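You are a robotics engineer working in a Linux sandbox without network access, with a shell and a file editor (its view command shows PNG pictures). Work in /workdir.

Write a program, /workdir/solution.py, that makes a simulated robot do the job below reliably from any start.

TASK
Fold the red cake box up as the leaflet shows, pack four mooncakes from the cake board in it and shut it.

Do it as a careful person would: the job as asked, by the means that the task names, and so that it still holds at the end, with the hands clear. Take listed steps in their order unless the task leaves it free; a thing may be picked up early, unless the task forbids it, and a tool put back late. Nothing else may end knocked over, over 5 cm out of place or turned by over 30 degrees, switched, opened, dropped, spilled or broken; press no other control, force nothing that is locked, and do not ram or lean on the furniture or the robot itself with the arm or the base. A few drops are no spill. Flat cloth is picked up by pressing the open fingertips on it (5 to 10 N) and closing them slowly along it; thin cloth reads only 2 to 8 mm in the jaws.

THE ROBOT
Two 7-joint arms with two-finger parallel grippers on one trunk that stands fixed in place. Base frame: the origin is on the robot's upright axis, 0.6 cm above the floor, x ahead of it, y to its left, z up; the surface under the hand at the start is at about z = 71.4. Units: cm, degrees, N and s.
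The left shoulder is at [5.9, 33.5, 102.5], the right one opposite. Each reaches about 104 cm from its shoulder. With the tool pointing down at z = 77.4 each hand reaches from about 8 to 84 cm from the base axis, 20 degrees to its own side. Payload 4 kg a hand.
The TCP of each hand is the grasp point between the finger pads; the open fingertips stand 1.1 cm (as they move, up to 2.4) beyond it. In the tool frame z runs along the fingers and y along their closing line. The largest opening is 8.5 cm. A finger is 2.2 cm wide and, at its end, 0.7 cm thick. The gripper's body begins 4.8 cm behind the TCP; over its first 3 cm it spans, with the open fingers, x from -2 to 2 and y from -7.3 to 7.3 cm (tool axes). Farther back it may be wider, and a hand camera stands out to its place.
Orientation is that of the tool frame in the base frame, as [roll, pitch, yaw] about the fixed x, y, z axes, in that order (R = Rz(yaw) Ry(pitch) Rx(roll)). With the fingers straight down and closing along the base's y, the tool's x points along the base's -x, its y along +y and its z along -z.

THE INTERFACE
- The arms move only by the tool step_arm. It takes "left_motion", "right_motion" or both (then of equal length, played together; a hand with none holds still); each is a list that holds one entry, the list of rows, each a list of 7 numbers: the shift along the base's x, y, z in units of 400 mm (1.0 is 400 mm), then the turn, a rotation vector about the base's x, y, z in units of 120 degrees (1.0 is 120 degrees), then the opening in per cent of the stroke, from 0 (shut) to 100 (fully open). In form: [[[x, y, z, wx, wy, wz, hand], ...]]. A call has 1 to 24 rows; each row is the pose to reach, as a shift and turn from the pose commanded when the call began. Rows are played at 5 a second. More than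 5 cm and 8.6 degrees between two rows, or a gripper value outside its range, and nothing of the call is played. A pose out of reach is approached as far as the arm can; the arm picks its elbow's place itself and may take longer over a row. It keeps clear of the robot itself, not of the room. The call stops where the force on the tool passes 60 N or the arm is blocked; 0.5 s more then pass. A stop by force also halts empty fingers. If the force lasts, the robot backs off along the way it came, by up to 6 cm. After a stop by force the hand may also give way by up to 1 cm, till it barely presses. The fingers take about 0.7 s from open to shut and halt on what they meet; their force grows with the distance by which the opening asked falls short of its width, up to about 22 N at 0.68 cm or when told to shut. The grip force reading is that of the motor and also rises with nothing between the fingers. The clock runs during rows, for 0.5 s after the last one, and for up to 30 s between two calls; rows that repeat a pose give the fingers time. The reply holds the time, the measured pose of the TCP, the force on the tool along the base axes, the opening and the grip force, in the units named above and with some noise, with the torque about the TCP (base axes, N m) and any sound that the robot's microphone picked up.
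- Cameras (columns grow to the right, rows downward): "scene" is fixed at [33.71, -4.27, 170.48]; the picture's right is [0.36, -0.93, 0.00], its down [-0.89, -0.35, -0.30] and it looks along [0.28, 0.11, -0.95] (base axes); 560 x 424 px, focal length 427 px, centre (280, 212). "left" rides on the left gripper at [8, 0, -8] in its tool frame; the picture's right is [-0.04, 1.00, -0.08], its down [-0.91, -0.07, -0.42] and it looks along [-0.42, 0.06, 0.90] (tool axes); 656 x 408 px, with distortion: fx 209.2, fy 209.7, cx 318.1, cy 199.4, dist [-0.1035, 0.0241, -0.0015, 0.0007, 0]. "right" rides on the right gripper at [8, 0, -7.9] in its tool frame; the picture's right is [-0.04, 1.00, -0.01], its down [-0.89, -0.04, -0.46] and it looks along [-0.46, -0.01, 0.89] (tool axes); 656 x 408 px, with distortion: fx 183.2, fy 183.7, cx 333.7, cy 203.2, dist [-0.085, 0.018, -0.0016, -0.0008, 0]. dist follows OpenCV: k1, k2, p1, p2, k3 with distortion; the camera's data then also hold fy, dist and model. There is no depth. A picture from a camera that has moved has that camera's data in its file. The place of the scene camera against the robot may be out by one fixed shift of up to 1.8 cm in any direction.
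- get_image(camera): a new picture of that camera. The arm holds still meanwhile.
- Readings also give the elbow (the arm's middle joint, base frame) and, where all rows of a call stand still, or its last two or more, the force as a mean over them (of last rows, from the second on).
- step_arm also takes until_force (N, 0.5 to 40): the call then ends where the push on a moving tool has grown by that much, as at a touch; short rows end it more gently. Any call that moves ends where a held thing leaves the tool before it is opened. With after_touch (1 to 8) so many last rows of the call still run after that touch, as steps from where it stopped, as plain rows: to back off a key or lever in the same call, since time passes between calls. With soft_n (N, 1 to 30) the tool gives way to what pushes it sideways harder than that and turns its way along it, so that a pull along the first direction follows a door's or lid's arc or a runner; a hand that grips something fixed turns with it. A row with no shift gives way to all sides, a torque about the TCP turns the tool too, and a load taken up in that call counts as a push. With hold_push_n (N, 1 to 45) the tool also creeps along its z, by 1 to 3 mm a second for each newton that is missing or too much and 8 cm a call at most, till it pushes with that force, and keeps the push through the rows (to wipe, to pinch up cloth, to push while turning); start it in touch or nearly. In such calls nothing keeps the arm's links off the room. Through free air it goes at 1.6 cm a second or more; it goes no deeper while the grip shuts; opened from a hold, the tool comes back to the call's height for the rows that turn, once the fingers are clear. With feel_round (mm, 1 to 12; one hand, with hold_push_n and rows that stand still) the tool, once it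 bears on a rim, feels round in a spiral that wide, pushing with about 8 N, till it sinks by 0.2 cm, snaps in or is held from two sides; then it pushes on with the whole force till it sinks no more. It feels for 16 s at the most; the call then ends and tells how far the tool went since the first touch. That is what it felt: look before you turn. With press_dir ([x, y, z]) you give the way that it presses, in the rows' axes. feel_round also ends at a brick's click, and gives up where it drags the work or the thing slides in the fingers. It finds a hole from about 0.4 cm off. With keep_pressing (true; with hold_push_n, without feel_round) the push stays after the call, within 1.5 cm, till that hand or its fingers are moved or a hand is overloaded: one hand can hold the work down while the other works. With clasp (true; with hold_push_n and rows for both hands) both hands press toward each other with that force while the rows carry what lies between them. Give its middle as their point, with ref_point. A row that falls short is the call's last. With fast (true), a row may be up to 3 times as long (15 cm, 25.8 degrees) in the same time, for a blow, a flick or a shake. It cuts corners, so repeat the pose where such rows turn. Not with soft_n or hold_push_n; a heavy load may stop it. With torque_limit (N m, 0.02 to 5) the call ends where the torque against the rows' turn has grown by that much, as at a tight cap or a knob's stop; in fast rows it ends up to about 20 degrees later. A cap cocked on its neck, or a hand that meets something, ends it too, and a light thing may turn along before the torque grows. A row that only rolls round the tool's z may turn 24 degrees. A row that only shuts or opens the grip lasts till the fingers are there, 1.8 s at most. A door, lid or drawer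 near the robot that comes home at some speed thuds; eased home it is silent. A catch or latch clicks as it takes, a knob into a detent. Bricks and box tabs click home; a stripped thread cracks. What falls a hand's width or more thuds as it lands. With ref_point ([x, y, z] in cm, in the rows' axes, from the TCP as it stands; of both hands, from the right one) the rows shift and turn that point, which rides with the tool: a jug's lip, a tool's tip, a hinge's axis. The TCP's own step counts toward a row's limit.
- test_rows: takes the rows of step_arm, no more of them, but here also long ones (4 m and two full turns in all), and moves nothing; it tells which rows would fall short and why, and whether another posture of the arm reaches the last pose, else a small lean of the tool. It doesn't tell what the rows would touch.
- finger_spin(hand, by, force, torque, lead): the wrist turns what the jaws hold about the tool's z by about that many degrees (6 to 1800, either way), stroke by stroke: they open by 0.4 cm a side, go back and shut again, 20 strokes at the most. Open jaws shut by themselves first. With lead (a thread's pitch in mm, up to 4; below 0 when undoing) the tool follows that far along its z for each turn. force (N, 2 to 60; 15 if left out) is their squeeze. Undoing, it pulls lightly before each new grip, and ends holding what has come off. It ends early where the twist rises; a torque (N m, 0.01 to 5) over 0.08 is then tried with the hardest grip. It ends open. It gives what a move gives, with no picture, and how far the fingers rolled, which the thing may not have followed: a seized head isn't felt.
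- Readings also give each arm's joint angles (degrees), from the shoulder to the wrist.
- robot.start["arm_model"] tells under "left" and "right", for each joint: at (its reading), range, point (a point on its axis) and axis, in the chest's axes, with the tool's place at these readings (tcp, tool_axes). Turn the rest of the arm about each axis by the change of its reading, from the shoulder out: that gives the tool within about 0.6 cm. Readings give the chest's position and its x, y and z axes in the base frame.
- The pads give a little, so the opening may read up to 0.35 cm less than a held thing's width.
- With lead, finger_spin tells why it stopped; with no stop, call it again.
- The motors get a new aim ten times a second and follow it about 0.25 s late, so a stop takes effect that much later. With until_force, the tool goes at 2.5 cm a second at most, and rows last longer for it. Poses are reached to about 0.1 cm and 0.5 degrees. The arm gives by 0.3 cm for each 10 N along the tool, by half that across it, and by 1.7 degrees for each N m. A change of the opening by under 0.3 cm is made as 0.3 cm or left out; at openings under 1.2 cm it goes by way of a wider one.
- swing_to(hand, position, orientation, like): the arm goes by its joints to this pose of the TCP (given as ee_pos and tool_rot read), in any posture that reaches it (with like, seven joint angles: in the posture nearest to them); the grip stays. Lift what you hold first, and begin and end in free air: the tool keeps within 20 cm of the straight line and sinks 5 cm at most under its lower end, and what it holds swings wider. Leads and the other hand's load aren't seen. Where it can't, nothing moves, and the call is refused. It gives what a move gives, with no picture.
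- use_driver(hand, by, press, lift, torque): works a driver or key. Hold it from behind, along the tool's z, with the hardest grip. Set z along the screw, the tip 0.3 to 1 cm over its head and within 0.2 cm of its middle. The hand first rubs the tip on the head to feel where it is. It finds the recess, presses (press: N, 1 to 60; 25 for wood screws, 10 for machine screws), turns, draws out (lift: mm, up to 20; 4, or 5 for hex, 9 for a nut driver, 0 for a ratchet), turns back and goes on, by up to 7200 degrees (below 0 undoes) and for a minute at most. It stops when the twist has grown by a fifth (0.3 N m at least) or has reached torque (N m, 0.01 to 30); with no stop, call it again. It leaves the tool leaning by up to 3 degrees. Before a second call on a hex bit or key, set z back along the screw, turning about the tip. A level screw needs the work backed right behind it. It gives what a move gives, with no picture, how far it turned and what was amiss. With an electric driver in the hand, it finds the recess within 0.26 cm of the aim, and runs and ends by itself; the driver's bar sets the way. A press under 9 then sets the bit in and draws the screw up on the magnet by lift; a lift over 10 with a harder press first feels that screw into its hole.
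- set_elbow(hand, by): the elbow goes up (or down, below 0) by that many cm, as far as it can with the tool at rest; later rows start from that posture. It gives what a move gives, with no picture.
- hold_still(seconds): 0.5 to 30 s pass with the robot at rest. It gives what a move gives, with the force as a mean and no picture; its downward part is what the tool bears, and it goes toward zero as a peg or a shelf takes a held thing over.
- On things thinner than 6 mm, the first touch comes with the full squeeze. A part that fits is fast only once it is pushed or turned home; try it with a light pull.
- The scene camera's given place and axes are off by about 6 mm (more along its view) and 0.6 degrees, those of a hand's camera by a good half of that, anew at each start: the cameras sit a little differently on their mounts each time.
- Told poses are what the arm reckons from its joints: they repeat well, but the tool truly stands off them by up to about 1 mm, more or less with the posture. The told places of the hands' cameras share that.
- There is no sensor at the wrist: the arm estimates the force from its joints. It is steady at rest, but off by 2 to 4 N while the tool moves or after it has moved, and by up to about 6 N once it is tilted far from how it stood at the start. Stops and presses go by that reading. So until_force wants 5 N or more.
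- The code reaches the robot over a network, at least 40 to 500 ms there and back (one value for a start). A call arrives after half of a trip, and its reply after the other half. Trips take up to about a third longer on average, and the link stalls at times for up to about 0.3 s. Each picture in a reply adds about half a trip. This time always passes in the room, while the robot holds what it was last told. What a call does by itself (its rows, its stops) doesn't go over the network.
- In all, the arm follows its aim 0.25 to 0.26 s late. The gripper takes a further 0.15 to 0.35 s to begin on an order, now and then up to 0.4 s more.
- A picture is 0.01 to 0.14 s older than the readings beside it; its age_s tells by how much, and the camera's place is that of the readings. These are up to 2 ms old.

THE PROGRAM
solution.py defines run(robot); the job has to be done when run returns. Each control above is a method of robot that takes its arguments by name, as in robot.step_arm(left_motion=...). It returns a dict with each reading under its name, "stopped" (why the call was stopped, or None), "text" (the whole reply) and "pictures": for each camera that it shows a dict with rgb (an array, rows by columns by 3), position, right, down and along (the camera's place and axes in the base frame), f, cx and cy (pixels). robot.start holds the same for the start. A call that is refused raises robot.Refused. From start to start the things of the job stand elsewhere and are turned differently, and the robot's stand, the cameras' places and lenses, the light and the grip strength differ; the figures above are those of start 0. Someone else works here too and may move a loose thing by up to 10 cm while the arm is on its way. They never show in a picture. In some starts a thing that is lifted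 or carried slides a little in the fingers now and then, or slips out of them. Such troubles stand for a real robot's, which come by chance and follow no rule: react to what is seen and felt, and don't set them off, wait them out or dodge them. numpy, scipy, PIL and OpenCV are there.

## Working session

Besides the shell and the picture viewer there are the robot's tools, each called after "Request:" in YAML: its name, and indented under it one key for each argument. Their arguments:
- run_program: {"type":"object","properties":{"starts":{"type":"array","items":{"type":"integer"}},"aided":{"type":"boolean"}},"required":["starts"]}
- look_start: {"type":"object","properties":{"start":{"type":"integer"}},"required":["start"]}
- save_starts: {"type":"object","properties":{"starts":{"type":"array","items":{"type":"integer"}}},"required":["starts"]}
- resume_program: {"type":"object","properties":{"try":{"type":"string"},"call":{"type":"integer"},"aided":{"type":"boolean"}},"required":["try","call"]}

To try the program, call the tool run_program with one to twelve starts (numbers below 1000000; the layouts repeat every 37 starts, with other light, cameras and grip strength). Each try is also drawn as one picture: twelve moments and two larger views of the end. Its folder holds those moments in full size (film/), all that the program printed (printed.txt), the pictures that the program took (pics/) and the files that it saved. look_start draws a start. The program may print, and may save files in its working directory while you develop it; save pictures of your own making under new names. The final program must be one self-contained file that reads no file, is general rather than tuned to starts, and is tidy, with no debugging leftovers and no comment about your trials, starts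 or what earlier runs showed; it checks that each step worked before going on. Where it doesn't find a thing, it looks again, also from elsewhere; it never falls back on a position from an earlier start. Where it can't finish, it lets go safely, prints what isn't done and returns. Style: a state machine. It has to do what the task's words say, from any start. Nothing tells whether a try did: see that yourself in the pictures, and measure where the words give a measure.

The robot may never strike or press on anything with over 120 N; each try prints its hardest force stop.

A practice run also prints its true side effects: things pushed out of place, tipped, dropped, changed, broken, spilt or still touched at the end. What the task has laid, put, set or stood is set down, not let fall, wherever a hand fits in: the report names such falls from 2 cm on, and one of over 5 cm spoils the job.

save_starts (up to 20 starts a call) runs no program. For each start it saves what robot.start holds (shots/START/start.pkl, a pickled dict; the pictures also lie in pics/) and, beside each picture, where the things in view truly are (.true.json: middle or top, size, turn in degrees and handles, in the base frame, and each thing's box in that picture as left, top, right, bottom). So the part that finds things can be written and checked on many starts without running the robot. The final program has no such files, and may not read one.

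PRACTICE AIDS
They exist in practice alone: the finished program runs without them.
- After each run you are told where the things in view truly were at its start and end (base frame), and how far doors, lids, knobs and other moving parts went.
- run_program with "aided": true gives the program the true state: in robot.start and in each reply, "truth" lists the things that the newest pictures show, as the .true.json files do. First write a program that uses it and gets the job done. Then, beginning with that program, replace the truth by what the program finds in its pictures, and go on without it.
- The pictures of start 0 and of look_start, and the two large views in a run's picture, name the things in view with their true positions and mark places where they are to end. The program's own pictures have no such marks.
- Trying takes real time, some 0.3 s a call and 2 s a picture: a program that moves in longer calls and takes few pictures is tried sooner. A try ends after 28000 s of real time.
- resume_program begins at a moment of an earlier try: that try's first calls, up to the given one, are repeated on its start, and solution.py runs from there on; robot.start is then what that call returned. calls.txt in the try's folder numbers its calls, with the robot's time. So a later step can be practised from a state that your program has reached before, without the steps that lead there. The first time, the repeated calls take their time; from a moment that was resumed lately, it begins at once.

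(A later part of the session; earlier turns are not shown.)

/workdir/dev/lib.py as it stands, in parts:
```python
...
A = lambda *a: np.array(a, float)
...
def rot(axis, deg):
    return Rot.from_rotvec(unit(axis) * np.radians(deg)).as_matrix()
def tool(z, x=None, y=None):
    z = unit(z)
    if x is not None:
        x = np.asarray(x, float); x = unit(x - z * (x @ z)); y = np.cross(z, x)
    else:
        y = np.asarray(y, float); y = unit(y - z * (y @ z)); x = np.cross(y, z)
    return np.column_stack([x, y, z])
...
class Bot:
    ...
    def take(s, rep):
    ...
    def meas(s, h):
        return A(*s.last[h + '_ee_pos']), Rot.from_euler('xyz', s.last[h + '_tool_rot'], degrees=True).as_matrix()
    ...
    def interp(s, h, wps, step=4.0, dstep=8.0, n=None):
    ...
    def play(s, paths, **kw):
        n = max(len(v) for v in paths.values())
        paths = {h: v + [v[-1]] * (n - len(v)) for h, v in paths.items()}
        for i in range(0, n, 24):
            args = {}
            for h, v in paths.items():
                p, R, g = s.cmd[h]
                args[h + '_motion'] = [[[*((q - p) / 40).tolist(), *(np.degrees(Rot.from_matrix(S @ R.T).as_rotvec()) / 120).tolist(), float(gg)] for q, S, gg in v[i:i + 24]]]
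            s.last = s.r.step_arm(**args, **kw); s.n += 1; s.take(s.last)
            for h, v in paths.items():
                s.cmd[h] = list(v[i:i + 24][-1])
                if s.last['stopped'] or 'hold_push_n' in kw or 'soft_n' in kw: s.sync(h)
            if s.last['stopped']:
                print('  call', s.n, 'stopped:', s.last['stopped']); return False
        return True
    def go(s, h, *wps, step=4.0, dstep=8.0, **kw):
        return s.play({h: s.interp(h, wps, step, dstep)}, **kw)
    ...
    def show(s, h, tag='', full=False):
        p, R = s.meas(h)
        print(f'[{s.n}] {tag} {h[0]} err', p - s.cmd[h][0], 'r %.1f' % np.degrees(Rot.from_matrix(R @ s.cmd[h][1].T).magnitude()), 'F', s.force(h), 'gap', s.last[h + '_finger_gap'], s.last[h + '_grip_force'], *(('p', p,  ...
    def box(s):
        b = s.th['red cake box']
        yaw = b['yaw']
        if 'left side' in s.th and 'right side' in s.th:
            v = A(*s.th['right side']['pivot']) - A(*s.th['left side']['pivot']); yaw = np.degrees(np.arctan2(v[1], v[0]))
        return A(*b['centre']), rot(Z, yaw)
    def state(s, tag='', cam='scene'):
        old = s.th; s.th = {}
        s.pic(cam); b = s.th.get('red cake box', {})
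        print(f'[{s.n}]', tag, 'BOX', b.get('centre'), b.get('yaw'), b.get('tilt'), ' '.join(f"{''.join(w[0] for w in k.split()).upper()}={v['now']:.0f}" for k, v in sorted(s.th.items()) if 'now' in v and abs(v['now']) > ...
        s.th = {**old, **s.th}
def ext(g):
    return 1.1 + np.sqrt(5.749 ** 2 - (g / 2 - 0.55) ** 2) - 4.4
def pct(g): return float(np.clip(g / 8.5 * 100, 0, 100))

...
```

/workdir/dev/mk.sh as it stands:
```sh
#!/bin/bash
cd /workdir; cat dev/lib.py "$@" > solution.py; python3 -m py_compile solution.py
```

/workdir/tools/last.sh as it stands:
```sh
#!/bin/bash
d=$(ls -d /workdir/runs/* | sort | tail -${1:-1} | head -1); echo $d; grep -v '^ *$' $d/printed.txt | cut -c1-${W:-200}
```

```bash
cd /workdir && cat > dev/e4.py <<'E'
def main(robot):
    b = Bot(robot)
    c, RB = b.box()
    zt = 71.48
    o = A(c[0], c[1], zt)
    W = lambda x, y, z: o + RB @ A(x, y, z)
    ex, ey = RB[:, 0], RB[:, 1]
    Rd = tool(-Z, x=-ey)
    H, U = W(-7.65, 0, 0), -ex
    ax = np.cross(U, Z)
    def pose(back, al, g, press):
        Q = rot(ax, al); n = Q @ U; up = Q @ Z
        tip = H - back * U + Z * (0.3 - press + 0.45 * max(0, np.sin(np.radians(al))))
        return tip + n * g / 2 + up * ext(g), Q @ Rd, pct(g)
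    r, back = 4.35, 3.0
    b.go('left', pose(back + .4, -2.3, 8.2, -3)); b.go('left', pose(back + .4, -2.3, 8.2, -0.05), step=0.5); b.show('left')
    b.go('left', pose(back + .1, -2.3, 7.6, -0.05), (None,), (None,)); b.show('left')
    b.go('left', pose(back + .1, -2.3, 7.6, 0.3), (None,), (None,)); b.show('left')
    b.go('left', pose(back - .1, -2.3, 7.15, 0.3), (None,), (None,)); b.show('left', 'pinched')
    b.state(cam='left')
    for th in (10, 20, 30, 40, 50, 60, 70):
        t = np.radians(th); e = A(back + r * np.cos(t), r * np.sin(t) - 0.3)
        b.go('left', pose(back - .1, np.degrees(np.arctan2(e[1], e[0])), np.hypot(*e) - 0.25, 0.3), (None,), dstep=3); b.show('left', th); b.state(cam='left')
    b.go('left', pose(back - .1, 35, 7.5, -0.3), (None,), (None,)); b.state('released', cam='left')
    b.go('left', pose(1, 0, 7.5, -0.3), dstep=5); b.go('left', pose(0.3, 0, 3.5, -0.3), (None,), (None,)); b.go('left', pose(0.3, 0, 3.5, 0.2), (None,), (None,))
    for g in (2.5, 2.0, 1.5, 1.2):
        b.go('left', pose(0.3, 0, g, 0.2), (None,), (None,)); b.show('left', g); b.state(cam='left')
    b.go('left', pose(0.0, 0, 0, -1.0), (None,), (None,)); b.show('left', 0); b.state(cam='left')
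    for over in (0, 10, 20, 30):
        Q = rot(ax, over)
        b.go('left', (None, None, 0), (None,), (None,))
        b.go('left', (H + 0.15 * Z + Q @ Z * (2.42 + 1.15), Q @ Rd, 0), (None,), (None,), dstep=3); b.show('left', over); b.state('over', cam='left')
        b.go('left', (None, None, 60), (None,), (None,)); b.state('released', cam='left')
        b.go('left', (H + 0.15 * Z + Z * (2.42 + 1.15), Rd))
    b.last = robot.hold_still(seconds=20); b.n += 1; b.state(cam='left')
E
dev/mk.sh dev/e4.py
```

```text
(no output)
```

Request:
run_program:
  starts: [33]
  aided: true

```text
start 33: the program ran to its end; ended at 87 s after 61 calls; force stops 0; side effects: the hand isn't clear of cake box; picture: runs/007_start33/film.png
truly, at the start (base frame, cm): red cake box middle [48.4, 5.7, 71.7], turned -88.0 degrees; mooncake middle [49.7, -16.3, 74.1], turned 116.0 degrees; red cake box inside top [48.5, 5.7, 71.8], turned -88.0 degrees; mooncake middle [58.5, -15.6, 74.1], turned -158.0 degrees; mooncake middle [49.7, -29.2, 74.1], turned 38.0 degrees; mooncake middle [56.2, -25.2, 74.1], turned -35.0 degrees; red cake box left side middle [48.1, 15.5, 71.7], turned to 0.0 degrees (shut 90.0, open 0.0); red cake box left front ear middle [37.6, 15.2, 71.7], turned to -0.0 degrees (shut 90.0, open 0.0); red cake box front wall middle [38.0, 5.4, 71.7], turned to -0.0 degrees (shut 90.0, open 0.0); cake board middle [53.7, -22.5, 72.1], turned 101.0 degrees; red cake box wall top middle [35.6, 5.3, 71.7], turned to -0.0 degrees (shut 90.0, open 0.0); red cake box inner wall middle [33.1, 5.3, 71.7], turned to 0.0 degrees (shut 90.0, open 0.0); red cake box left back ear middle [58.4, 15.7, 71.7], turned to 0.0 degrees (shut 90.0, open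 0.0); red cake box back wall middle [58.7, 6.0, 71.7], turned to -0.0 degrees (shut 90.0, open 0.0); red cake box right side middle [48.6, -4.1, 71.7], turned to 0.0 degrees (shut 90.0, open 0.0); red cake box right front ear middle [38.1, -4.4, 71.7], turned to -0.0 degrees (shut 90.0, open 0.0)
truly, at the end (base frame, cm): red cake box middle [48.4, 4.9, 71.7], turned -88.0 degrees; mooncake middle [49.7, -16.3, 74.1], turned 116.0 degrees; red cake box inside top [48.6, 4.9, 71.8], turned -88.0 degrees; mooncake middle [58.5, -15.6, 74.1], turned -158.0 degrees; mooncake middle [49.7, -29.2, 74.1], turned 38.0 degrees; mooncake middle [56.2, -25.2, 74.1], turned -35.0 degrees; red cake box left side middle [48.1, 14.7, 71.7], turned to 0.0 degrees (shut 90.0, open 0.0); red cake box left back ear middle [58.4, 15.0, 71.7], turned to 0.0 degrees (shut 90.0, open 0.0); red cake box left front ear middle [37.6, 14.3, 71.7], turned to 0.0 degrees (shut 90.0, open 0.0); red cake box back wall middle [58.7, 5.2, 71.7], turned to -0.0 degrees (shut 90.0, open 0.0); red cake box front wall middle [38.1, 4.5, 71.7], turned to 0.0 degrees (shut 90.0, open 0.0); red cake box wall top middle [35.6, 4.5, 71.7], turned to -0.0 degrees (shut 90.0, open 0.0); red cake box inner wall middle [33.1, 4.4, 71.7], turned to -0.0 degrees (shut 90.0, open 0.0); red cake box right side middle [48.7, -5.0, 71.7], turned to 0.0 degrees (shut 90.0, open 0.0); red cake box left lid wing middle [68.5, 14.3, 71.7], turned to 0.0 degrees (shut 90.0, open 0.0); red cake box right back ear middle [59.0, -4.6, 71.7], turned to 0.0 degrees (shut 90.0, open 0.0)
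truly, parts that move: red cake box left side turns from 90 (shut) to 0 (open) degrees: 0 at the start, 0 to 1 on the way, 0 at the end; red cake box left front ear turns from 90 (shut) to 0 (open) degrees: -0 at the start, -0 to -0 on the way, 0 at the end; red cake box front wall turns from 90 (shut) to 0 (open) degrees: -0 at the start, -0 to -0 on the way, 0 at the end; red cake box wall top turns from 90 (shut) to 0 (open) degrees: -0 at the start, -0 to -0 on the way, -0 at the end; red cake box inner wall turns from 90 (shut) to 0 (open) degrees: 0 at the start, 0 to 0 on the way, -0 at the end; red cake box left back ear turns from 90 (shut) to 0 (open) degrees: 0 at the start, 0 to 0 on the way, 0 at the end; red cake box back wall turns from 90 (shut) to 0 (open) degrees: -0 at the start, -0 to -0 on the way, -0 at the end; red cake box right side turns from 90 (shut) to 0 (open) degrees: 0 at the start, 0 to 0 on the way, 0 at the end
```

```bash
cd /workdir && tools/last.sh
```

```text
/workdir/runs/007_start33
[2]  l err [ 0.02 -0.03  0.01] r 0.4 F [ 0.  -2.   3.7] gap 8.24 0.1
[3]  l err [-0. -0.  0.] r 0.3 F [-0.2 -2.1  0.8] gap 7.63 0.4
[4]  l err [-0.   -0.02  0.33] r 0.4 F [-2.  -1.2  6.7] gap 7.63 2.3
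[5] pinched l err [0.02 0.03 0.34] r 0.1 F [-2.2  0.9  7.8] gap 7.2 2.4
[6]  BOX [48.4, 5.8, 71.7] -89.0 0 
  call 7 stopped: stopped in row 3 (left hand): the held thing left the tool; the commanded pose is now the measured one
[7] 10 l err [0. 0. 0.] r 0.0 F [-2.1  0.   1.7] gap 7.09 0.2
[8]  BOX [48.5, 5.7, 71.7] -89.0 0 LS=1
[9] 20 l err [ 0.05 -0.08  0.21] r 0.2 F [-1.7 -1.6  4.8] gap 7.09 1.2
[10]  BOX [48.5, 5.6, 71.7] -89.0 0 LS=1
[11] 30 l err [ 0.07 -0.14  0.22] r 0.2 F [-1.  -1.8  3.6] gap 6.8 0.8
[12]  BOX [48.5, 5.8, 71.7] -89.0 0 LS=1
[13] 40 l err [ 0.07 -0.15  0.14] r 0.3 F [-2.3 -1.7  1.8] gap 6.52 0.6
[14]  BOX [48.4, 5.9, 71.7] -89.0 0 LS=1
[15] 50 l err [-0.03 -0.06  0.11] r 0.3 F [0.9 0.3 3.6] gap 6.23 0.1
[16]  BOX [48.4, 6.1, 71.7] -89.0 0 LS=1
[17] 60 l err [-0.01 -0.    0.01] r 0.1 F [-0.5 -0.4  2.9] gap 5.98 0.0
[18]  BOX [48.4, 6.1, 71.7] -89.0 0 LS=1
[19] 70 l err [-0.07 -0.09  0.1 ] r 0.3 F [-2.3 -2.5  5.3] gap 5.69 0.1
[20]  BOX [48.3, 5.9, 71.7] -89.0 0 LS=1
[22] released BOX [48.3, 6.2, 71.7] -89.0 0 LS=1
[26] 2.5 l err [-0.01 -0.14  0.22] r 0.2 F [-2.2 -1.2  5.6] gap 2.48 1.8
[27]  BOX [48.3, 6.1, 71.7] -89.0 0 
[28] 2.0 l err [ 0.04 -0.1   0.2 ] r 0.4 F [-1.5 -0.3  7.7] gap 2.05 0.1
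[29]  BOX [48.3, 6.0, 71.7] -89.0 0 
[30] 1.5 l err [-0.01  0.06  0.19] r 0.1 F [-1.3  0.8  9.1] gap 1.44 0.2
[31]  BOX [48.3, 5.9, 71.7] -89.0 0 
[32] 1.2 l err [0.02 0.04 0.2 ] r 0.1 F [-2.4  1.2 10.6] gap 1.15 0.1
[33]  BOX [48.3, 5.8, 71.7] -89.0 0 
[34] 0 l err [-0.09 -0.03 -0.05] r 0.1 F [-0.1  0.2  1.9] gap 0.0 76.8
[35]  BOX [48.3, 5.8, 71.7] -89.0 0 
[37] 0 l err [-0.09 -0.03 -0.06] r 0.1 F [0.  0.3 1.8] gap 0.0 76.5
[38] over BOX [48.3, 5.8, 71.7] -89.0 0 
[40] released BOX [48.3, 5.8, 71.7] -89.0 0 
[43] 10 l err [-0.03 -0.04  0.01] r 0.2 F [-0.5 -0.6  0.9] gap 0.0 76.2
[44] over BOX [48.3, 5.8, 71.7] -89.0 0 
[46] released BOX [48.3, 5.8, 71.7] -89.0 0 
[49] 20 l err [-0.02  0.01 -0.05] r 0.2 F [-1.1 -2.3  1.8] gap 0.0 76.7
[50] over BOX [48.3, 5.8, 71.7] -89.0 0 
[52] released BOX [48.3, 5.8, 71.7] -89.0 0 
[55] 30 l err [-0.05 -0.03 -0.01] r 0.3 F [ 0.  -0.5 -1.1] gap 0.0 71.3
[56] over BOX [48.3, 5.8, 71.7] -89.0 0 
[58] released BOX [48.4, 4.7, 71.7] -88.0 0 
[61]  BOX [48.4, 4.9, 71.7] -88.0 0 
```

```bash
cd /workdir && cat >> dev/lib.py <<'E'
PIV = {'left side': (-7.65, 0), 'right side': (7.65, 0), 'front wall': (0, -8.15), 'back wall': (0, 8.15)}
def boxframe(b, zt):
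    m = [(0, 0)]; w = [b.th['red cake box']['centre'][:2]]
    for k, v in PIV.items():
        if k in b.th: m.append(v); w.append(b.th[k]['pivot'][:2])
    m = np.array(m, float); w = np.array(w); mc = m - m.mean(0); wc = w - w.mean(0)
    a = np.arctan2((mc[:, 0] * wc[:, 1] - mc[:, 1] * wc[:, 0]).sum(), (mc * wc).sum())
    RB = rot(Z, np.degrees(a)); o = A(*w.mean(0), zt) - RB @ A(*m.mean(0), 0)
    return (lambda x, y, z: o + RB @ A(x, y, z)), RB[:, 0], RB[:, 1]
S2 = ((None,), (None,))
E
cat > dev/e4.py <<'E'
def main(robot):
    b = Bot(robot)
    zt = 71.48
    for sg, name, trials in ((-1, 'left side', ((0.8, 0.35), (1.2, 0.6))), (1, 'right side', ((0.6, 0.3), (1.2, 0.6)))):
      for press, sq in trials:
        b.state('TRIAL %s %s %s' % (name, press, sq), cam='left')
        W, ex, ey = boxframe(b, zt)
        Rd = tool(-Z, x=-ey)
        H, U = W(sg * 7.65, 0, 0), sg * ex
        ax = np.cross(U, Z)
        def pose(back, al, g, press, sq=0):
            Q = rot(ax, al); n = Q @ U; up = Q @ Z
            tip = H - back * U + Z * (0.3 - press + 0.45 * max(0, np.sin(np.radians(al))))
            return tip + n * g / 2 + up * ext(g), Q @ Rd, pct(g - sq)
        r, back = 4.35, 2.0
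        b.go('left', pose(back + .4, -2.6, back + r + .8, -6)); b.go('left', pose(back + .4, -2.6, back + r + .8, -0.05), step=1)
        b.go('left', pose(back + .1, -2.6, back + r + .2, -0.05), *S2)
        b.go('left', pose(back + .1, -2.6, back + r + .2, press), *S2); b.show('left')
        b.go('left', pose(back, -2.6, back + r, press, sq), *S2); b.show('left', 'pinched')
        for th in (3, 6, 10, 20, 35, 50, 65):
            t = np.radians(th); e = A(back + r * np.cos(t), r * np.sin(t) - 0.3)
            al = np.degrees(np.arctan2(e[1], e[0]))
            b.go('left', pose(back, al, np.hypot(*e), press, sq), *S2, dstep=3); b.show('left', th); b.state(cam='left')
            if b.th[name]['now'] < th - 12: break
        else:
            break
        b.go('left', pose(back + .4, -2.6, back + r + .8, -6))
      else:
        continue
      b.go('left', pose(back, al, 7.5, -0.3), *S2); b.state('released', cam='left')
      W, ex, ey = boxframe(b, zt); H = W(sg * 7.65, 0, 0)
      b.go('left', pose(1, 0, 7.5, -0.3), dstep=5); b.go('left', pose(0.3, 0, 3.5, -0.3), *S2); b.go('left', pose(0.3, 0, 3.5, 0.2), *S2)
      for g in (2.5, 2.0, 1.5, 1.2):
        b.go('left', pose(0.3, 0, g, 0.2), *S2); b.show('left', g); b.state(cam='left')
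      b.go('left', pose(0.6, 0, 1.2, -1.0), pose(0.0, 0, 0, -1.0), *S2); b.show('left', 0); b.state(cam='left')
      for over in (0, 10, 20, 30):
        Q = rot(ax, over)
        b.go('left', (None, None, 0), *S2)
        b.go('left', (H + 0.15 * Z + Q @ Z * (2.42 + 1.15), Q @ Rd, 0), *S2, dstep=3); b.show('left', over); b.state('over', cam='left')
        b.go('left', (None, None, 60), *S2); b.state('released', cam='left')
        b.go('left', (H + 0.15 * Z + Z * (2.42 + 1.15), Rd))
      b.go('left', (H + Z * 10,))
    b.last = robot.hold_still(seconds=20); b.n += 1; b.state(cam='left')
E
dev/mk.sh dev/e4.py
```

```text
(no output)
```

Request:
run_program:
  starts: [33]
  aided: true

```text
start 33: the program ran to its end; ended at 93 s after 70 calls; force stops 0; side effects: none; picture: runs/008_start33/film.png
truly, at the start (base frame, cm): red cake box middle [48.4, 5.7, 71.7], turned -88.0 degrees; mooncake middle [49.7, -16.3, 74.1], turned 116.0 degrees; red cake box inside top [48.5, 5.7, 71.8], turned -88.0 degrees; mooncake middle [58.5, -15.6, 74.1], turned -158.0 degrees; mooncake middle [49.7, -29.2, 74.1], turned 38.0 degrees; mooncake middle [56.2, -25.2, 74.1], turned -35.0 degrees; red cake box left side middle [48.1, 15.5, 71.7], turned to 0.0 degrees (shut 90.0, open 0.0); red cake box left front ear middle [37.6, 15.2, 71.7], turned to -0.0 degrees (shut 90.0, open 0.0); red cake box front wall middle [38.0, 5.4, 71.7], turned to -0.0 degrees (shut 90.0, open 0.0); cake board middle [53.7, -22.5, 72.1], turned 101.0 degrees; red cake box wall top middle [35.6, 5.3, 71.7], turned to -0.0 degrees (shut 90.0, open 0.0); red cake box inner wall middle [33.1, 5.3, 71.7], turned to 0.0 degrees (shut 90.0, open 0.0); red cake box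 left back ear middle [58.4, 15.7, 71.7], turned to 0.0 degrees (shut 90.0, open 0.0); red cake box back wall middle [58.7, 6.0, 71.7], turned to -0.0 degrees (shut 90.0, open 0.0); red cake box right side middle [48.6, -4.1, 71.7], turned to 0.0 degrees (shut 90.0, open 0.0); red cake box right front ear middle [38.1, -4.4, 71.7], turned to -0.0 degrees (shut 90.0, open 0.0)
truly, at the end (base frame, cm): red cake box middle [48.6, 3.9, 71.7], turned -88.0 degrees; mooncake middle [49.7, -16.3, 74.1], turned 116.0 degrees; red cake box inside top [48.8, 3.9, 71.8], turned -88.0 degrees; mooncake middle [58.5, -15.6, 74.1], turned -158.0 degrees; mooncake middle [49.7, -29.2, 74.1], turned 38.0 degrees; mooncake middle [56.2, -25.2, 74.1], turned -35.0 degrees; red cake box right side middle [48.9, -5.9, 71.9], turned to 5.9 degrees (shut 90.0, open 0.0); red cake box right back ear middle [59.2, -5.6, 71.9], turned to 0.1 degrees (shut 90.0, open 0.0); red cake box right front ear middle [38.4, -6.1, 71.9], turned to 0.0 degrees (shut 90.0, open 0.0); red cake box back wall middle [58.9, 4.2, 71.7], turned to 0.0 degrees (shut 90.0, open 0.0); red cake box front wall middle [38.3, 3.6, 71.7], turned to 0.1 degrees (shut 90.0, open 0.0); red cake box wall top middle [35.8, 3.6, 71.7], turned to -0.0 degrees (shut 90.0, open 0.0); red cake box inner wall middle [33.4, 3.5, 71.7], turned to -0.0 degrees (shut 90.0, open 0.0); red cake box left side middle [48.3, 13.7, 72.3], turned to 16.2 degrees (shut 90.0, open 0.0); cake board middle [53.7, -22.5, 72.1], turned 101.0 degrees; red cake box right lid wing middle [69.3, -4.3, 71.7], turned to 0.0 degrees (shut 90.0, open 0.0)
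truly, parts that move: red cake box left side turns from 90 (shut) to 0 (open) degrees: 0 at the start, 0 to 36 on the way, 16.2 at the end; red cake box left front ear turns from 90 (shut) to 0 (open) degrees: -0 at the start, -0 to -0 on the way, 0 at the end; red cake box front wall turns from 90 (shut) to 0 (open) degrees: -0 at the start, -0 to 0.1 on the way, 0.1 at the end; red cake box wall top turns from 90 (shut) to 0 (open) degrees: -0 at the start, -0 to -0 on the way, -0 at the end; red cake box inner wall turns from 90 (shut) to 0 (open) degrees: 0 at the start, 0 to 0 on the way, -0 at the end; red cake box left back ear turns from 90 (shut) to 0 (open) degrees: 0 at the start, 0 to 0 on the way, 0 at the end; red cake box back wall turns from 90 (shut) to 0 (open) degrees: -0 at the start, -0 to -0 on the way, 0 at the end; red cake box right side turns from 90 (shut) to 0 (open) degrees: 0 at the start, 0 to 17.7 on the way, 5.9 at the end
```

```bash
cd /workdir && tools/last.sh
```

```text
/workdir/runs/008_start33
[1] TRIAL left side 0.8 0.35 BOX [48.4, 5.7, 71.7] -88.0 0 
[5]  l err [ 0.02 -0.06  0.81] r 0.4 F [-2.8 -0.4 17. ] gap 6.59 5.8
[6] pinched l err [ 0.16 -0.06  0.87] r 0.3 F [-3.2  1.3 17.4] gap 6.08 9.2
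[7] 3 l err [ 0.18 -0.05  0.8 ] r 0.8 F [-4.1  1.9 15.4] gap 6.08 8.0
[8]  BOX [48.5, 5.6, 71.7] -89.0 0 LS=1
[9] 6 l err [ 0.17 -0.04  0.75] r 1.1 F [-4.3  0.9 14.4] gap 6.08 7.9
[10]  BOX [48.5, 5.6, 71.7] -89.0 0 LS=4
[11] 10 l err [ 0.19 -0.06  0.73] r 1.3 F [-2.4  2.4 15.2] gap 6.08 8.0
[12]  BOX [48.5, 5.6, 71.7] -89.0 0 LS=7
[13] 20 l err [ 0.23 -0.1   0.72] r 1.4 F [-2.3  0.6 14.1] gap 5.83 6.8
[14]  BOX [48.5, 5.5, 71.7] -89.0 0 LS=17
  call 15 stopped: stopped in row 4 (left hand): the held thing left the tool; the commanded pose is now the measured one
[15] 35 l err [0. 0. 0.] r 0.0 F [0.  0.4 4.3] gap 5.62 0.1
[16]  BOX [48.4, 5.9, 71.7] -89.0 0 LS=4
[18] TRIAL left side 1.2 0.6 BOX [48.4, 5.8, 71.7] -89.0 0 LS=4
[22]  l err [ 0.06 -0.03  1.15] r 0.4 F [-5.3  0.3 28.8] gap 6.73 9.6
[23] pinched l err [0.11 0.18 1.28] r 0.5 F [-7.6  3.4 31.6] gap 6.05 27.9
[24] 3 l err [0.22 0.09 1.18] r 1.2 F [-4.8  4.6 28.6] gap 6.01 24.5
[25]  BOX [48.5, 5.9, 71.7] -89.0 0 LS=5
[26] 6 l err [0.21 0.02 1.18] r 1.3 F [-5.6  4.  25.8] gap 6.01 23.4
[27]  BOX [48.5, 5.8, 71.7] -89.0 0 LS=8
[28] 10 l err [0.24 0.02 1.16] r 1.4 F [-5.3  4.  26.4] gap 5.98 26.3
[29]  BOX [48.5, 5.8, 71.7] -89.0 0 LS=12
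[30] 20 l err [0.24 0.05 1.13] r 1.3 F [-4.   4.1 23.6] gap 5.8 20.9
[31]  BOX [48.6, 5.8, 71.7] -89.0 0 LS=22
[32] 35 l err [0.3  0.03 1.03] r 1.0 F [ 0.2  3.  24. ] gap 5.51 14.1
[33]  BOX [48.6, 5.6, 71.7] -89.0 0 LS=36
  call 34 stopped: stopped in row 5 (left hand): the held thing left the tool; the commanded pose is now the measured one
[34] 50 l err [0. 0. 0.] r 0.0 F [-0.2 -0.8  4.3] gap 5.08 0.1
[35]  BOX [48.5, 4.6, 71.7] -88.0 0 LS=16
[37] TRIAL right side 0.6 0.3 BOX [48.4, 4.5, 71.7] -88.0 0 LS=16
[41]  l err [ 0.05 -0.19  0.59] r 0.4 F [-3.6  1.4 13.7] gap 6.62 4.7
[42] pinched l err [ 0.08 -0.29  0.69] r 0.6 F [-2.5 -1.5 13.8] gap 6.12 6.0
[43] 3 l err [ 0.09 -0.31  0.63] r 0.6 F [-2.  -1.7 13.3] gap 6.08 5.8
[44]  BOX [48.5, 4.3, 71.7] -88.0 0 LS=16 RS=2
[45] 6 l err [ 0.07 -0.3   0.6 ] r 0.7 F [-1.7 -1.4 11.9] gap 6.08 5.4
[46]  BOX [48.5, 4.3, 71.7] -88.0 0 LS=16 RS=4
[47] 10 l err [ 0.08 -0.29  0.59] r 0.6 F [-3.1 -0.4 13. ] gap 6.12 6.0
[48]  BOX [48.5, 4.3, 71.7] -88.0 0 LS=16 RS=8
  call 49 stopped: stopped in row 5 (left hand): the held thing left the tool; the commanded pose is now the measured one
[49] 20 l err [0. 0. 0.] r 0.0 F [-2.8 -2.2  3.7] gap 6.01 0.1
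[50]  BOX [48.6, 4.3, 71.7] -88.0 0 LS=16
[52] TRIAL right side 1.2 0.6 BOX [48.6, 4.4, 71.7] -88.0 0 LS=16
[56]  l err [-0.03 -0.15  1.15] r 0.2 F [-5.2  0.9 20.6] gap 6.73 9.4
[57] pinched l err [ 0.1  -0.3   1.33] r 0.7 F [-5.   0.2 22.5] gap 5.87 15.6
[58] 3 l err [ 0.12 -0.32  1.27] r 0.6 F [-2.5 -1.5 21.8] gap 5.87 16.1
[59]  BOX [48.7, 4.3, 71.7] -88.0 0 LS=16 RS=2
[60] 6 l err [ 0.14 -0.33  1.21] r 1.0 F [-2.8 -1.7 21.7] gap 5.87 15.1
[61]  BOX [48.7, 4.3, 71.7] -88.0 0 LS=16 RS=4
[62] 10 l err [ 0.14 -0.32  1.24] r 0.7 F [-3.2 -0.7 20.5] gap 5.83 12.8
[63]  BOX [48.7, 4.3, 71.7] -88.0 0 LS=16 RS=8
[64] 20 l err [ 0.14 -0.34  1.19] r 1.0 F [-3.7 -3.7 22. ] gap 5.76 18.9
[65]  BOX [48.7, 4.3, 71.7] -88.0 0 LS=16 RS=18
  call 66 stopped: stopped in row 4 (left hand): the held thing left the tool; the commanded pose is now the measured one
[66] 35 l err [0. 0. 0.] r 0.0 F [-0.9 -0.3  3.8] gap 5.4 0.0
[67]  BOX [48.6, 3.8, 71.7] -88.0 0 LS=16 RS=6
[70]  BOX [48.6, 3.9, 71.7] -88.0 0 LS=16 RS=6
```

```bash
cd /workdir && cat > dev/e5.py <<'E'
def main(robot):
    b = Bot(robot)
    zt = b.th['red cake box']['foot_top_z'][0]
    W, ex, ey = boxframe(b, zt)
    Rd = tool(-Z, x=-ey)
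    b.go('left', (W(0, 0, 12), Rd, 0), (W(0, 0, 3.3),)); b.go('left', (W(0, 0, 2.42),), *S2, step=0.5)
    zt = b.meas('left')[0][2] - 2.72; print('zt', zt)
    for sg, name, press, sq in ((-1, 'left side', 1.2, 0.6), (1, 'right side', 0.9, 0.5)):
      for trial in range(3):
        b.state('TRIAL %s %s %s' % (name, press, sq), cam='left')
        W, ex, ey = boxframe(b, zt)
        Rd = tool(-Z, x=-ey)
        H, U = W(sg * 7.65, 0, 0), sg * ex
        ax = np.cross(U, Z)
        def pose(back, al, g, press, sq=0):
            Q = rot(ax, al); n = Q @ U; up = Q @ Z
            tip = H - back * U + Z * (0.3 - press + 0.45 * max(0, np.sin(np.radians(al))))
            return tip + n * g / 2 + up * ext(g), Q @ Rd, pct(g - sq)
        r, back = 4.35, 3.2
        th0 = b.th[name]['now']; r0 = r * np.cos(np.radians(th0))
        b.go('left', pose(back + .4, -2.2, back + r + .8, -6)); b.go('left', pose(back + .4, -2.2, back + r + .8, -0.05), step=1)
        b.go('left', pose(back + .1, -2.2, back + r0 + .2, -0.05), *S2)
        b.go('left', pose(back + .1, -2.2, back + r0 + .2, press), *S2); b.show('left')
        b.go('left', pose(back, -2.2, back + r0, press, sq), *S2); b.show('left', 'pinched')
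        hh = r * np.sin(np.radians(th0))
        for ths in (range(int(th0) + 5, 36, 5), range(40, 56, 5), range(60, 81, 5)):
            wp = []
            for th in ths:
                t = np.radians(th); e = A(back + r * np.cos(t), r * np.sin(t) - 0.3)
                al = np.degrees(np.arctan2(e[1], e[0]) - np.arcsin(hh / np.hypot(*e)))
                wp.append(pose(back, al, np.sqrt(e @ e - hh * hh), press, sq))
            ok = b.go('left', *wp, (None,)); b.show('left', th); b.state(cam='left')
            if not ok: break
        else:
            break
        b.go('left', pose(back + .4, -2.6, back + r + .8, -6))
      else:
        continue
      b.go('left', pose(back, al, 5.5, 0.2, 0.5), *S2)
      b.go('left', pose(back, 15, 8, -0.5), *S2); b.state('released', cam='left')
      W, ex, ey = boxframe(b, zt); H = W(sg * 7.65, 0, 0)
      for over in (90, 105, 120, 135):
        Q = rot(ax, b.th[name]['now'] - 90)
        b.go('left', (H + 0.15 * Z + Q @ Z * (2.42 + 5), Q @ Rd, 25), *S2)
        b.go('left', (H + 0.15 * Z + Q @ Z * (2.42 + 1.6), Q @ Rd, 25))
        b.go('left', (None, None, 0), *S2); b.show('left', 'gripped')
        wp = []
        for a in np.linspace(b.th[name]['now'], over, 10)[1:]:
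            Q = rot(ax, a - 90); wp.append((H - 0.1 * Z + Q @ Z * (2.42 + 1.6), Q @ Rd, 0))
        b.go('left', *wp, *S2); b.show('left', over); print(b.last['left_ft_torque']); b.state('over', cam='left')
        if sg > 0: b.last = robot.hold_still(seconds=10); b.n += 1; print(b.last['left_ft_torque']); b.state('held', cam='left')
        b.go('left', (b.cmd['left'][0] + Z * 0.8, None, 60), *S2); b.go('left', (b.cmd['left'][0] + Z * 5 + 2 * U,)); print(b.last['left_ft_torque']); b.state('released', cam='left')
        W, ex, ey = boxframe(b, zt); H = W(sg * 7.65, 0, 0)
      b.go('left', (H + Z * 12, Rd))
    b.last = robot.hold_still(seconds=30); b.n += 1; b.state(cam='left')
E
dev/mk.sh dev/e5.py
```

```text
(no output)
```

Request:
run_program:
  starts: [7]
  aided: true

```text
start 7: the program ran to its end; ended at 244 s after 119 calls; force stops 1, the hardest at 60 N; side effects: none; picture: runs/009_start7/film.png
truly, at the start (base frame, cm): red cake box middle [48.9, 19.5, 72.7], turned -5.0 degrees; mooncake middle [52.8, -11.1, 75.1], turned 100.0 degrees; red cake box inside top [48.9, 19.7, 72.9], turned -5.0 degrees; mooncake middle [60.9, -19.3, 75.1], turned -23.0 degrees; mooncake middle [63.9, -12.2, 75.1], turned 154.0 degrees; mooncake middle [58.8, -7.9, 75.1], turned 157.0 degrees; cake board middle [60.0, -11.8, 73.2], turned 144.0 degrees; red cake box right side middle [58.7, 18.6, 72.7], turned to 0.0 degrees (shut 90.0, open 0.0); red cake box back wall middle [49.9, 29.8, 72.7], turned to -0.0 degrees (shut 90.0, open 0.0); red cake box left side middle [39.2, 20.4, 72.7], turned to 0.0 degrees (shut 90.0, open 0.0); red cake box front wall middle [48.0, 9.2, 72.7], turned to -0.0 degrees (shut 90.0, open 0.0);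 red cake box right back ear middle [59.6, 28.8, 72.7], turned to 0.0 degrees (shut 90.0, open 0.0); red cake box wall top middle [47.7, 6.7, 72.7], turned to -0.0 degrees (shut 90.0, open 0.0); red cake box left back ear middle [40.1, 30.6, 72.7], turned to 0.0 degrees (shut 90.0, open 0.0); red cake box right front ear middle [57.7, 8.1, 72.7], turned to -0.0 degrees (shut 90.0, open 0.0); red cake box left front ear middle [38.2, 9.9, 72.7], turned to -0.0 degrees (shut 90.0, open 0.0)
truly, at the end (base frame, cm): red cake box middle [52.8, 19.3, 72.7], turned -4.0 degrees; mooncake middle [52.8, -11.1, 75.1], turned 100.0 degrees; red cake box inside top [52.8, 19.5, 72.9], turned -4.0 degrees; mooncake middle [60.9, -19.3, 75.1], turned -23.0 degrees; mooncake middle [63.9, -12.2, 75.1], turned 154.0 degrees; mooncake middle [58.8, -7.9, 75.1], turned 157.0 degrees; red cake box right side middle [62.6, 18.6, 72.7], turned to 0.1 degrees (shut 90.0, open 0.0); red cake box left side middle [43.3, 20.0, 73.8], turned to 28.9 degrees (shut 90.0, open 0.0); red cake box front wall middle [52.0, 9.0, 72.7], turned to 0.0 degrees (shut 90.0, open 0.0); red cake box back wall middle [53.6, 29.6, 72.7], turned to -0.0 degrees (shut 90.0, open 0.0); red cake box right back ear middle [63.3, 28.8, 72.7], turned to 0.2 degrees (shut 90.0, open 0.0); red cake box wall top middle [51.9, 6.5, 72.7], turned to -0.0 degrees (shut 90.0, open 0.0); red cake box right front ear middle [61.8, 8.1, 72.7], turned to 0.0 degrees (shut 90.0, open 0.0); red cake box left back ear middle [44.1, 30.2, 73.8], turned to 0.0 degrees (shut 90.0, open 0.0); red cake box left front ear middle [42.5, 9.5, 73.8], turned to 0.0 degrees (shut 90.0, open 0.0); red cake box inner wall middle [51.7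, 4.1, 72.7], turned to -0.0 degrees (shut 90.0, open 0.0)
truly, parts that move: red cake box right side turns from 90 (shut) to 0 (open) degrees: 0 at the start, 0 to 0.1 on the way, 0.1 at the end; red cake box back wall turns from 90 (shut) to 0 (open) degrees: -0 at the start, -0 to -0 on the way, -0 at the end; red cake box left side turns from 90 (shut) to 0 (open) degrees: 0 at the start, 0 to 54.6 on the way, 28.9 at the end; red cake box front wall turns from 90 (shut) to 0 (open) degrees: -0 at the start, -0 to -0 on the way, 0 at the end; red cake box right back ear turns from 90 (shut) to 0 (open) degrees: 0 at the start, 0 to 0.2 on the way, 0.2 at the end; red cake box wall top turns from 90 (shut) to 0 (open) degrees: -0 at the start, -0 to -0 on the way, -0 at the end; red cake box left back ear turns from 90 (shut) to 0 (open) degrees: 0 at the start, 0 to 0 on the way, 0 at the end; red cake box right front ear turns from 90 (shut) to 0 (open) degrees: -0 at the start, -0 to -0 on the way, 0 at the end
```

```bash
cd /workdir && tools/last.sh
```

```text
/workdir/runs/009_start7
zt 72.52
[3] TRIAL left side 1.2 0.6 BOX [48.9, 19.5, 72.7] -5.0 0 
[7]  l err [ 0.05 -0.06  1.02] r 0.5 F [-3.6  2.6 26.8] gap 8.24 14.0
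[8] pinched l err [-0.09 -0.05  1.24] r 0.4 F [-7.1  2.6 32.1] gap 7.51 18.9
[9] 35 l err [-0.16 -0.05  1.07] r 0.8 F [-9.3  2.1 25.7] gap 6.99 19.4
[10]  BOX [48.8, 19.5, 72.7] -6.0 0 LS=33
  call 11 stopped: stopped in row 5 (left hand): the held thing left the tool; the commanded pose is now the measured one
[11] 55 l err [0. 0. 0.] r 0.0 F [-0.5  1.7  3.2] gap 6.12 0.1
[12]  BOX [49.1, 19.6, 72.7] -5.0 0 LS=16
[14] TRIAL left side 1.2 0.6 BOX [49.1, 19.6, 72.7] -5.0 0 LS=16
[18]  l err [0.1  0.02 1.04] r 0.5 F [-4.   3.5 30.5] gap 8.03 14.0
[19] pinched l err [0.   0.02 1.23] r 0.4 F [-5.8  4.7 34.3] gap 7.32 18.4
[20] 31 l err [-0.1   0.02  1.09] r 1.2 F [-9.2  4.  31.8] gap 7.16 27.7
[21]  BOX [49.0, 19.6, 72.7] -5.0 0 LS=28
[22] 55 l err [-0.15  0.01  1.16] r 0.5 F [-10.5   5.2  32. ] gap 6.4 19.4
[23]  BOX [49.0, 19.6, 72.7] -5.0 0 LS=55
[24] 80 l err [-0.08 -0.03  0.14] r 0.2 F [-3.1  1.1  7.2] gap 5.2 4.3
[25]  BOX [51.6, 19.4, 72.7] -5.0 0 LS=44
  call 26 stopped: stopped in row 3 (left hand): the held thing left the tool; the commanded pose is now the measured one
[28] released BOX [51.9, 19.4, 72.7] -4.0 0 LS=29
  call 30 stopped: stopped in row 1 (left hand): the force on the tool passed its limit at 60 N (the readings are from after the stop); the commanded pose is now the measured one
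[31] gripped l err [0.08 0.04 0.35] r 0.9 F [-1.4  1.8  8.5] gap 1.4 32.7
[32] 90 l err [-2.84  0.27 -0.83] r 26.5 F [-2.7  1.7  9.7] gap 1.33 32.8
[-0.18, -0.32, 0.14]
[33] over BOX [52.9, 19.3, 72.7] -4.0 0 LS=25
[-0.11, 0.11, -0.06]
[36] released BOX [52.8, 19.3, 72.7] -4.0 0 LS=29
[39] gripped l err [0.74 0.06 4.87] r 35.0 F [-0.5 -0.5  1.3] gap 0.0 26.0
[40] 105 l err [ 0.72 -0.02  4.85] r 35.0 F [0.4 1.  1.2] gap 0.0 25.9
[0.1, 0.01, 0.03]
[41] over BOX [52.8, 19.3, 72.7] -4.0 0 LS=29
[0.05, 0.19, -0.12]
[44] released BOX [52.8, 19.3, 72.7] -4.0 0 LS=29
[47] gripped l err [0.76 0.04 4.84] r 35.1 F [-0.5  0.1  0.2] gap 0.0 24.5
[48] 120 l err [0.12 0.05 5.18] r 25.6 F [ 0.7  1.4 -0.3] gap 0.0 24.0
[-0.05, 0.18, 0.06]
[49] over BOX [52.8, 19.3, 72.7] -4.0 0 LS=29
[-0.05, 0.01, 0.16]
[52] released BOX [52.8, 19.3, 72.7] -4.0 0 LS=29
[55] gripped l err [ 0.88 -0.02  5.73] r 36.2 F [-0.4  0.   0.9] gap 0.0 26.3
[56] 135 l err [-0.51  0.11  6.82] r 10.2 F [0.8 2.2 0.1] gap 0.0 26.7
[0.06, 0.2, 0.15]
[57] over BOX [52.8, 19.3, 72.7] -4.0 0 LS=29
[-0.21, -0.02, 0.29]
[60] released BOX [52.8, 19.3, 72.7] -4.0 0 LS=29
[62] TRIAL right side 0.9 0.5 BOX [52.8, 19.3, 72.7] -4.0 0 LS=29
[66]  l err [-0.47  0.12  6.81] r 10.0 F [0.2 0.2 0.1] gap 7.76 0.0
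[67] pinched l err [-0.47  0.11  6.83] r 10.0 F [0.3 0.4 0.1] gap 7.05 0.0
[68] 35 l err [-0.49  0.05  6.78] r 9.9 F [-0.4  0.5  0.3] gap 6.76 0.2
[69]  BOX [52.8, 19.3, 72.7] -4.0 0 LS=29
[70] 55 l err [-0.48  0.04  6.81] r 9.9 F [-0.8  0.7  0.5] gap 6.24 0.1
[71]  BOX [52.8, 19.3, 72.7] -4.0 0 LS=29
[72] 80 l err [-0.47  0.08  6.76] r 10.0 F [-0.9  1.1  0.3] gap 5.04 0.0
[73]  BOX [52.8, 19.3, 72.7] -4.0 0 LS=29
[76] released BOX [52.8, 19.3, 72.7] -4.0 0 LS=29
[79] gripped l err [-5.3   0.48  8.85] r 61.4 F [-0.1  1.2 -0.3] gap 0.0 26.3
[80] 90 l err [-5.34  0.48  8.88] r 61.3 F [0.9 2.  1.2] gap 0.0 26.3
[-0.14, 0.08, -0.08]
[81] over BOX [52.8, 19.3, 72.7] -4.0 0 LS=29
[-0.14, 0.07, -0.1]
[83] held BOX [52.8, 19.3, 72.7] -4.0 0 LS=29
[-0.25, -0.07, -0.03]
[86] released BOX [52.8, 19.3, 72.7] -4.0 0 LS=29
[89] gripped l err [-5.28  0.49  8.85] r 61.3 F [ 1.   1.2 -0.4] gap 0.0 25.5
[90] 105 l err [-4.96  0.28  8.85] r 58.2 F [0.3 2.7 0.8] gap 0.0 25.7
[-0.24, -0.01, -0.24]
[91] over BOX [52.8, 19.3, 72.7] -4.0 0 LS=29
[-0.22, 0.0, -0.19]
[93] held BOX [52.8, 19.3, 72.7] -4.0 0 LS=29
[-0.22, -0.03, -0.14]
[96] released BOX [52.8, 19.3, 72.7] -4.0 0 LS=29
[99] gripped l err [-5.19  0.37  9.12] r 62.3 F [0.4 1.6 1. ] gap 0.0 26.6
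[100] 120 l err [-5.11  0.41  9.13] r 62.0 F [ 1.9  2.2 -0.3] gap 0.0 26.4
[-0.16, -0.33, -0.32]
[101] over BOX [52.8, 19.3, 72.7] -4.0 0 LS=29
[-0.17, -0.28, -0.32]
[103] held BOX [52.8, 19.3, 72.7] -4.0 0 LS=29
[-0.14, -0.2, -0.24]
[106] released BOX [52.8, 19.3, 72.7] -4.0 0 LS=29
[109] gripped l err [-5.15  0.39  9.15] r 62.1 F [0.3 0.3 0. ] gap 0.0 24.4
[110] 135 l err [-5.19  0.36  9.16] r 62.0 F [0.4 3.6 0.5] gap 0.0 24.4
[-0.04, -0.19, -0.32]
[111] over BOX [52.8, 19.3, 72.7] -4.0 0 LS=29
[-0.08, -0.2, -0.31]
[113] held BOX [52.8, 19.3, 72.7] -4.0 0 LS=29
[0.0, -0.31, -0.42]
[116] released BOX [52.8, 19.3, 72.7] -4.0 0 LS=29
[119]  BOX [52.8, 19.3, 72.7] -4.0 0 LS=29
```

```bash
cd /workdir && cat >> dev/lib.py <<'E'
OTHER = {'left': 'right', 'right': 'left'}
def tip(p, R, g=0.0):
    return (np.asarray(p, float) - R[:, 2] * ext(g), R, pct(g))
def lean(R, toward, deg):
    return rot(np.cross(Z, toward), deg) @ R if deg else R
def chk(b, h, tol=0.5):
    p, R = b.meas(h)
    if np.linalg.norm(p - b.cmd[h][0]) > tol or Rot.from_matrix(R @ b.cmd[h][1].T).magnitude() > 0.04 or b.last['stopped']:
        b.show(h, 'NOT REACHED', True); print(b.last['text'].split('chest axes')[1][60:]); raise SystemExit
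def elbow(b, h, by=20):
    b.last = b.r.set_elbow(hand=h, by=by); b.n += 1
def sound(b):
    t = [l for l in b.last['text'].split('\n') if 'sound' in l or 'click' in l or 'hear' in l]
    if t: print('   SOUND', t)
E
python3 - <<'E'
s=open('/workdir/dev/lib.py').read()
s=s.replace("s.n += 1; s.take(s.last)\n","s.n += 1; s.take(s.last); sound(s)\n")
s=s.replace("""        main(robot)
    finally""","""        main(robot)
    except SystemExit:
        pass
    finally""")
open('/workdir/dev/lib.py','w').write(s)
E
cat > dev/e6.py <<'E'
def main(robot):
    b = Bot(robot)
    zt = 71.48
    for sg, name, wk, overs in ((-1, 'left side', 'left', (0.5, -0.6, -1.5, -2.0, -2.4)), (1, 'right side', 'right', (-2.0, -2.0, -2.4))):
        hd = OTHER[wk]
        W, ex, ey = boxframe(b, zt)
        Rd = tool(-Z, x=-ey)
        H, U = W(sg * 7.65, 0, 0), sg * ex
        Rh = lean(Rd, -U, 25)
        P = lambda u, z, t=0: tip(H + (u + 0.45) * U + z * Z, lean(Rd, U, t))
        b.play({wk: b.interp(wk, [P(7, 9)], n=10), hd: b.interp(hd, [tip(W(0, 0, 9), Rh)], n=10)}); chk(b, wk); chk(b, hd)
        b.show(wk, '', 1); b.show(hd, '', 1)
        b.go(hd, tip(W(0, 0, 1), Rh)); chk(b, hd)
        b.go(hd, tip(W(0, 0, 0.3 - 1.0), Rh), step=0.5); b.show(hd, 'hold', 1)
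        b.go(wk, P(5, 1)); chk(b, wk); b.go(wk, P(5, 0.0), step=0.5)
        r, pre = 4.35, 1.0
        b.go(wk, P(r - pre, 0), (None,), step=0.5); b.show(wk, 'pre')
        for ths in ((5, 10, 15, 20), (25, 30, 35), (40, 45)):
            b.go(wk, *[P(r * np.cos(t) - pre, r * np.sin(t)) for t in np.radians(ths)], (None,)); b.show(wk, ths[-1]); b.state(cam=wk)
        if b.th[name]['now'] < 35: return
        for u in overs:
            b.go(wk, P(u, 3.1, 20), (None,), step=0.6, dstep=5); b.show(wk, u); b.show(hd); b.state('pushed', cam=wk)
            if sg > 0 and u == -2.0 and b.n % 2:
                b.last = robot.hold_still(seconds=10); b.n += 1; b.show(wk, 'held')
            b.go(wk, P(u + 3, 3.1, 20), (None,), step=0.8); b.state('released', cam=wk)
        b.go(wk, P(7, 9)); b.go(hd, tip(W(0, 0, 10), Rh)); b.state(cam=hd)
    b.last = robot.hold_still(seconds=30); b.n += 1; b.state(cam='left')
E
dev/mk.sh dev/e6.py
```

```text
(no output)
```

Request:
run_program:
  starts: [33]
  aided: true

```text
start 33: the program ran to its end; ended at 57 s after 47 calls; force stops 0; side effects: cake box is still touched; picture: runs/010_start33/film.png
truly, at the start (base frame, cm): red cake box middle [48.4, 5.7, 71.7], turned -88.0 degrees; mooncake middle [49.7, -16.3, 74.1], turned 116.0 degrees; red cake box inside top [48.5, 5.7, 71.8], turned -88.0 degrees; mooncake middle [58.5, -15.6, 74.1], turned -158.0 degrees; mooncake middle [49.7, -29.2, 74.1], turned 38.0 degrees; mooncake middle [56.2, -25.2, 74.1], turned -35.0 degrees; red cake box left side middle [48.1, 15.5, 71.7], turned to 0.0 degrees (shut 90.0, open 0.0); red cake box left front ear middle [37.6, 15.2, 71.7], turned to -0.0 degrees (shut 90.0, open 0.0); red cake box front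 wall middle [38.0, 5.4, 71.7], turned to -0.0 degrees (shut 90.0, open 0.0); cake board middle [53.7, -22.5, 72.1], turned 101.0 degrees; red cake box wall top middle [35.6, 5.3, 71.7], turned to -0.0 degrees (shut 90.0, open 0.0); red cake box inner wall middle [33.1, 5.3, 71.7], turned to 0.0 degrees (shut 90.0, open 0.0); red cake box left back ear middle [58.4, 15.7, 71.7], turned to 0.0 degrees (shut 90.0, open 0.0); red cake box back wall middle [58.7, 6.0, 71.7], turned to -0.0 degrees (shut 90.0, open 0.0); red cake box right side middle [48.6, -4.1, 71.7], turned to 0.0 degrees (shut 90.0, open 0.0); red cake box right front ear middle [38.1, -4.4, 71.7], turned to -0.0 degrees (shut 90.0, open 0.0)
truly, at the end (base frame, cm): red cake box middle [48.7, 5.8, 71.7], turned -88.0 degrees; mooncake middle [49.7, -16.3, 74.1], turned 116.0 degrees; red cake box inside top [48.8, 5.8, 71.8], turned -88.0 degrees; mooncake middle [58.5, -15.6, 74.1], turned -158.0 degrees; mooncake middle [49.7, -29.2, 74.1], turned 38.0 degrees; mooncake middle [56.2, -25.2, 74.1], turned -35.0 degrees; red cake box right side middle [49.0, -4.0, 71.9], turned to 6.5 degrees (shut 90.0, open 0.0); red cake box left side middle [48.3, 15.3, 72.8], turned to 32.5 degrees (shut 90.0, open 0.0); red cake box back wall middle [59.0, 6.2, 71.7], turned to 0.0 degrees (shut 90.0, open 0.0); red cake box front wall middle [38.3, 5.5, 71.7], turned to 0.0 degrees (shut 90.0, open 0.0); red cake box right front ear middle [38.4, -4.3, 71.9], turned to 0.0 degrees (shut 90.0, open 0.0); red cake box right back ear middle [59.2, -3.6, 71.9], turned to 0.0 degrees (shut 90.0, open 0.0); red cake box wall top middle [35.8, 5.4, 71.7], turned to -0.0 degrees (shut 90.0, open 0.0); red cake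 box left back ear middle [58.6, 15.6, 72.8], turned to 0.0 degrees (shut 90.0, open 0.0); red cake box left front ear middle [37.8, 14.9, 72.8], turned to 0.0 degrees (shut 90.0, open 0.0); red cake box inner wall middle [33.4, 5.3, 71.7], turned to -0.0 degrees (shut 90.0, open 0.0)
truly, parts that move: red cake box left side turns from 90 (shut) to 0 (open) degrees: 0 at the start, 0 to 67.8 on the way, 32.5 at the end; red cake box left front ear turns from 90 (shut) to 0 (open) degrees: -0 at the start, -0 to -0 on the way, 0 at the end; red cake box front wall turns from 90 (shut) to 0 (open) degrees: -0 at the start, -0 to -0 on the way, 0 at the end; red cake box wall top turns from 90 (shut) to 0 (open) degrees: -0 at the start, -0 to -0 on the way, -0 at the end; red cake box inner wall turns from 90 (shut) to 0 (open) degrees: 0 at the start, 0 to 0 on the way, -0 at the end; red cake box left back ear turns from 90 (shut) to 0 (open) degrees: 0 at the start, 0 to 0 on the way, 0 at the end; red cake box back wall turns from 90 (shut) to 0 (open) degrees: -0 at the start, -0 to -0 on the way, 0 at the end; red cake box right side turns from 90 (shut) to 0 (open) degrees: 0 at the start, 0 to 16.8 on the way, 6.5 at the end
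```

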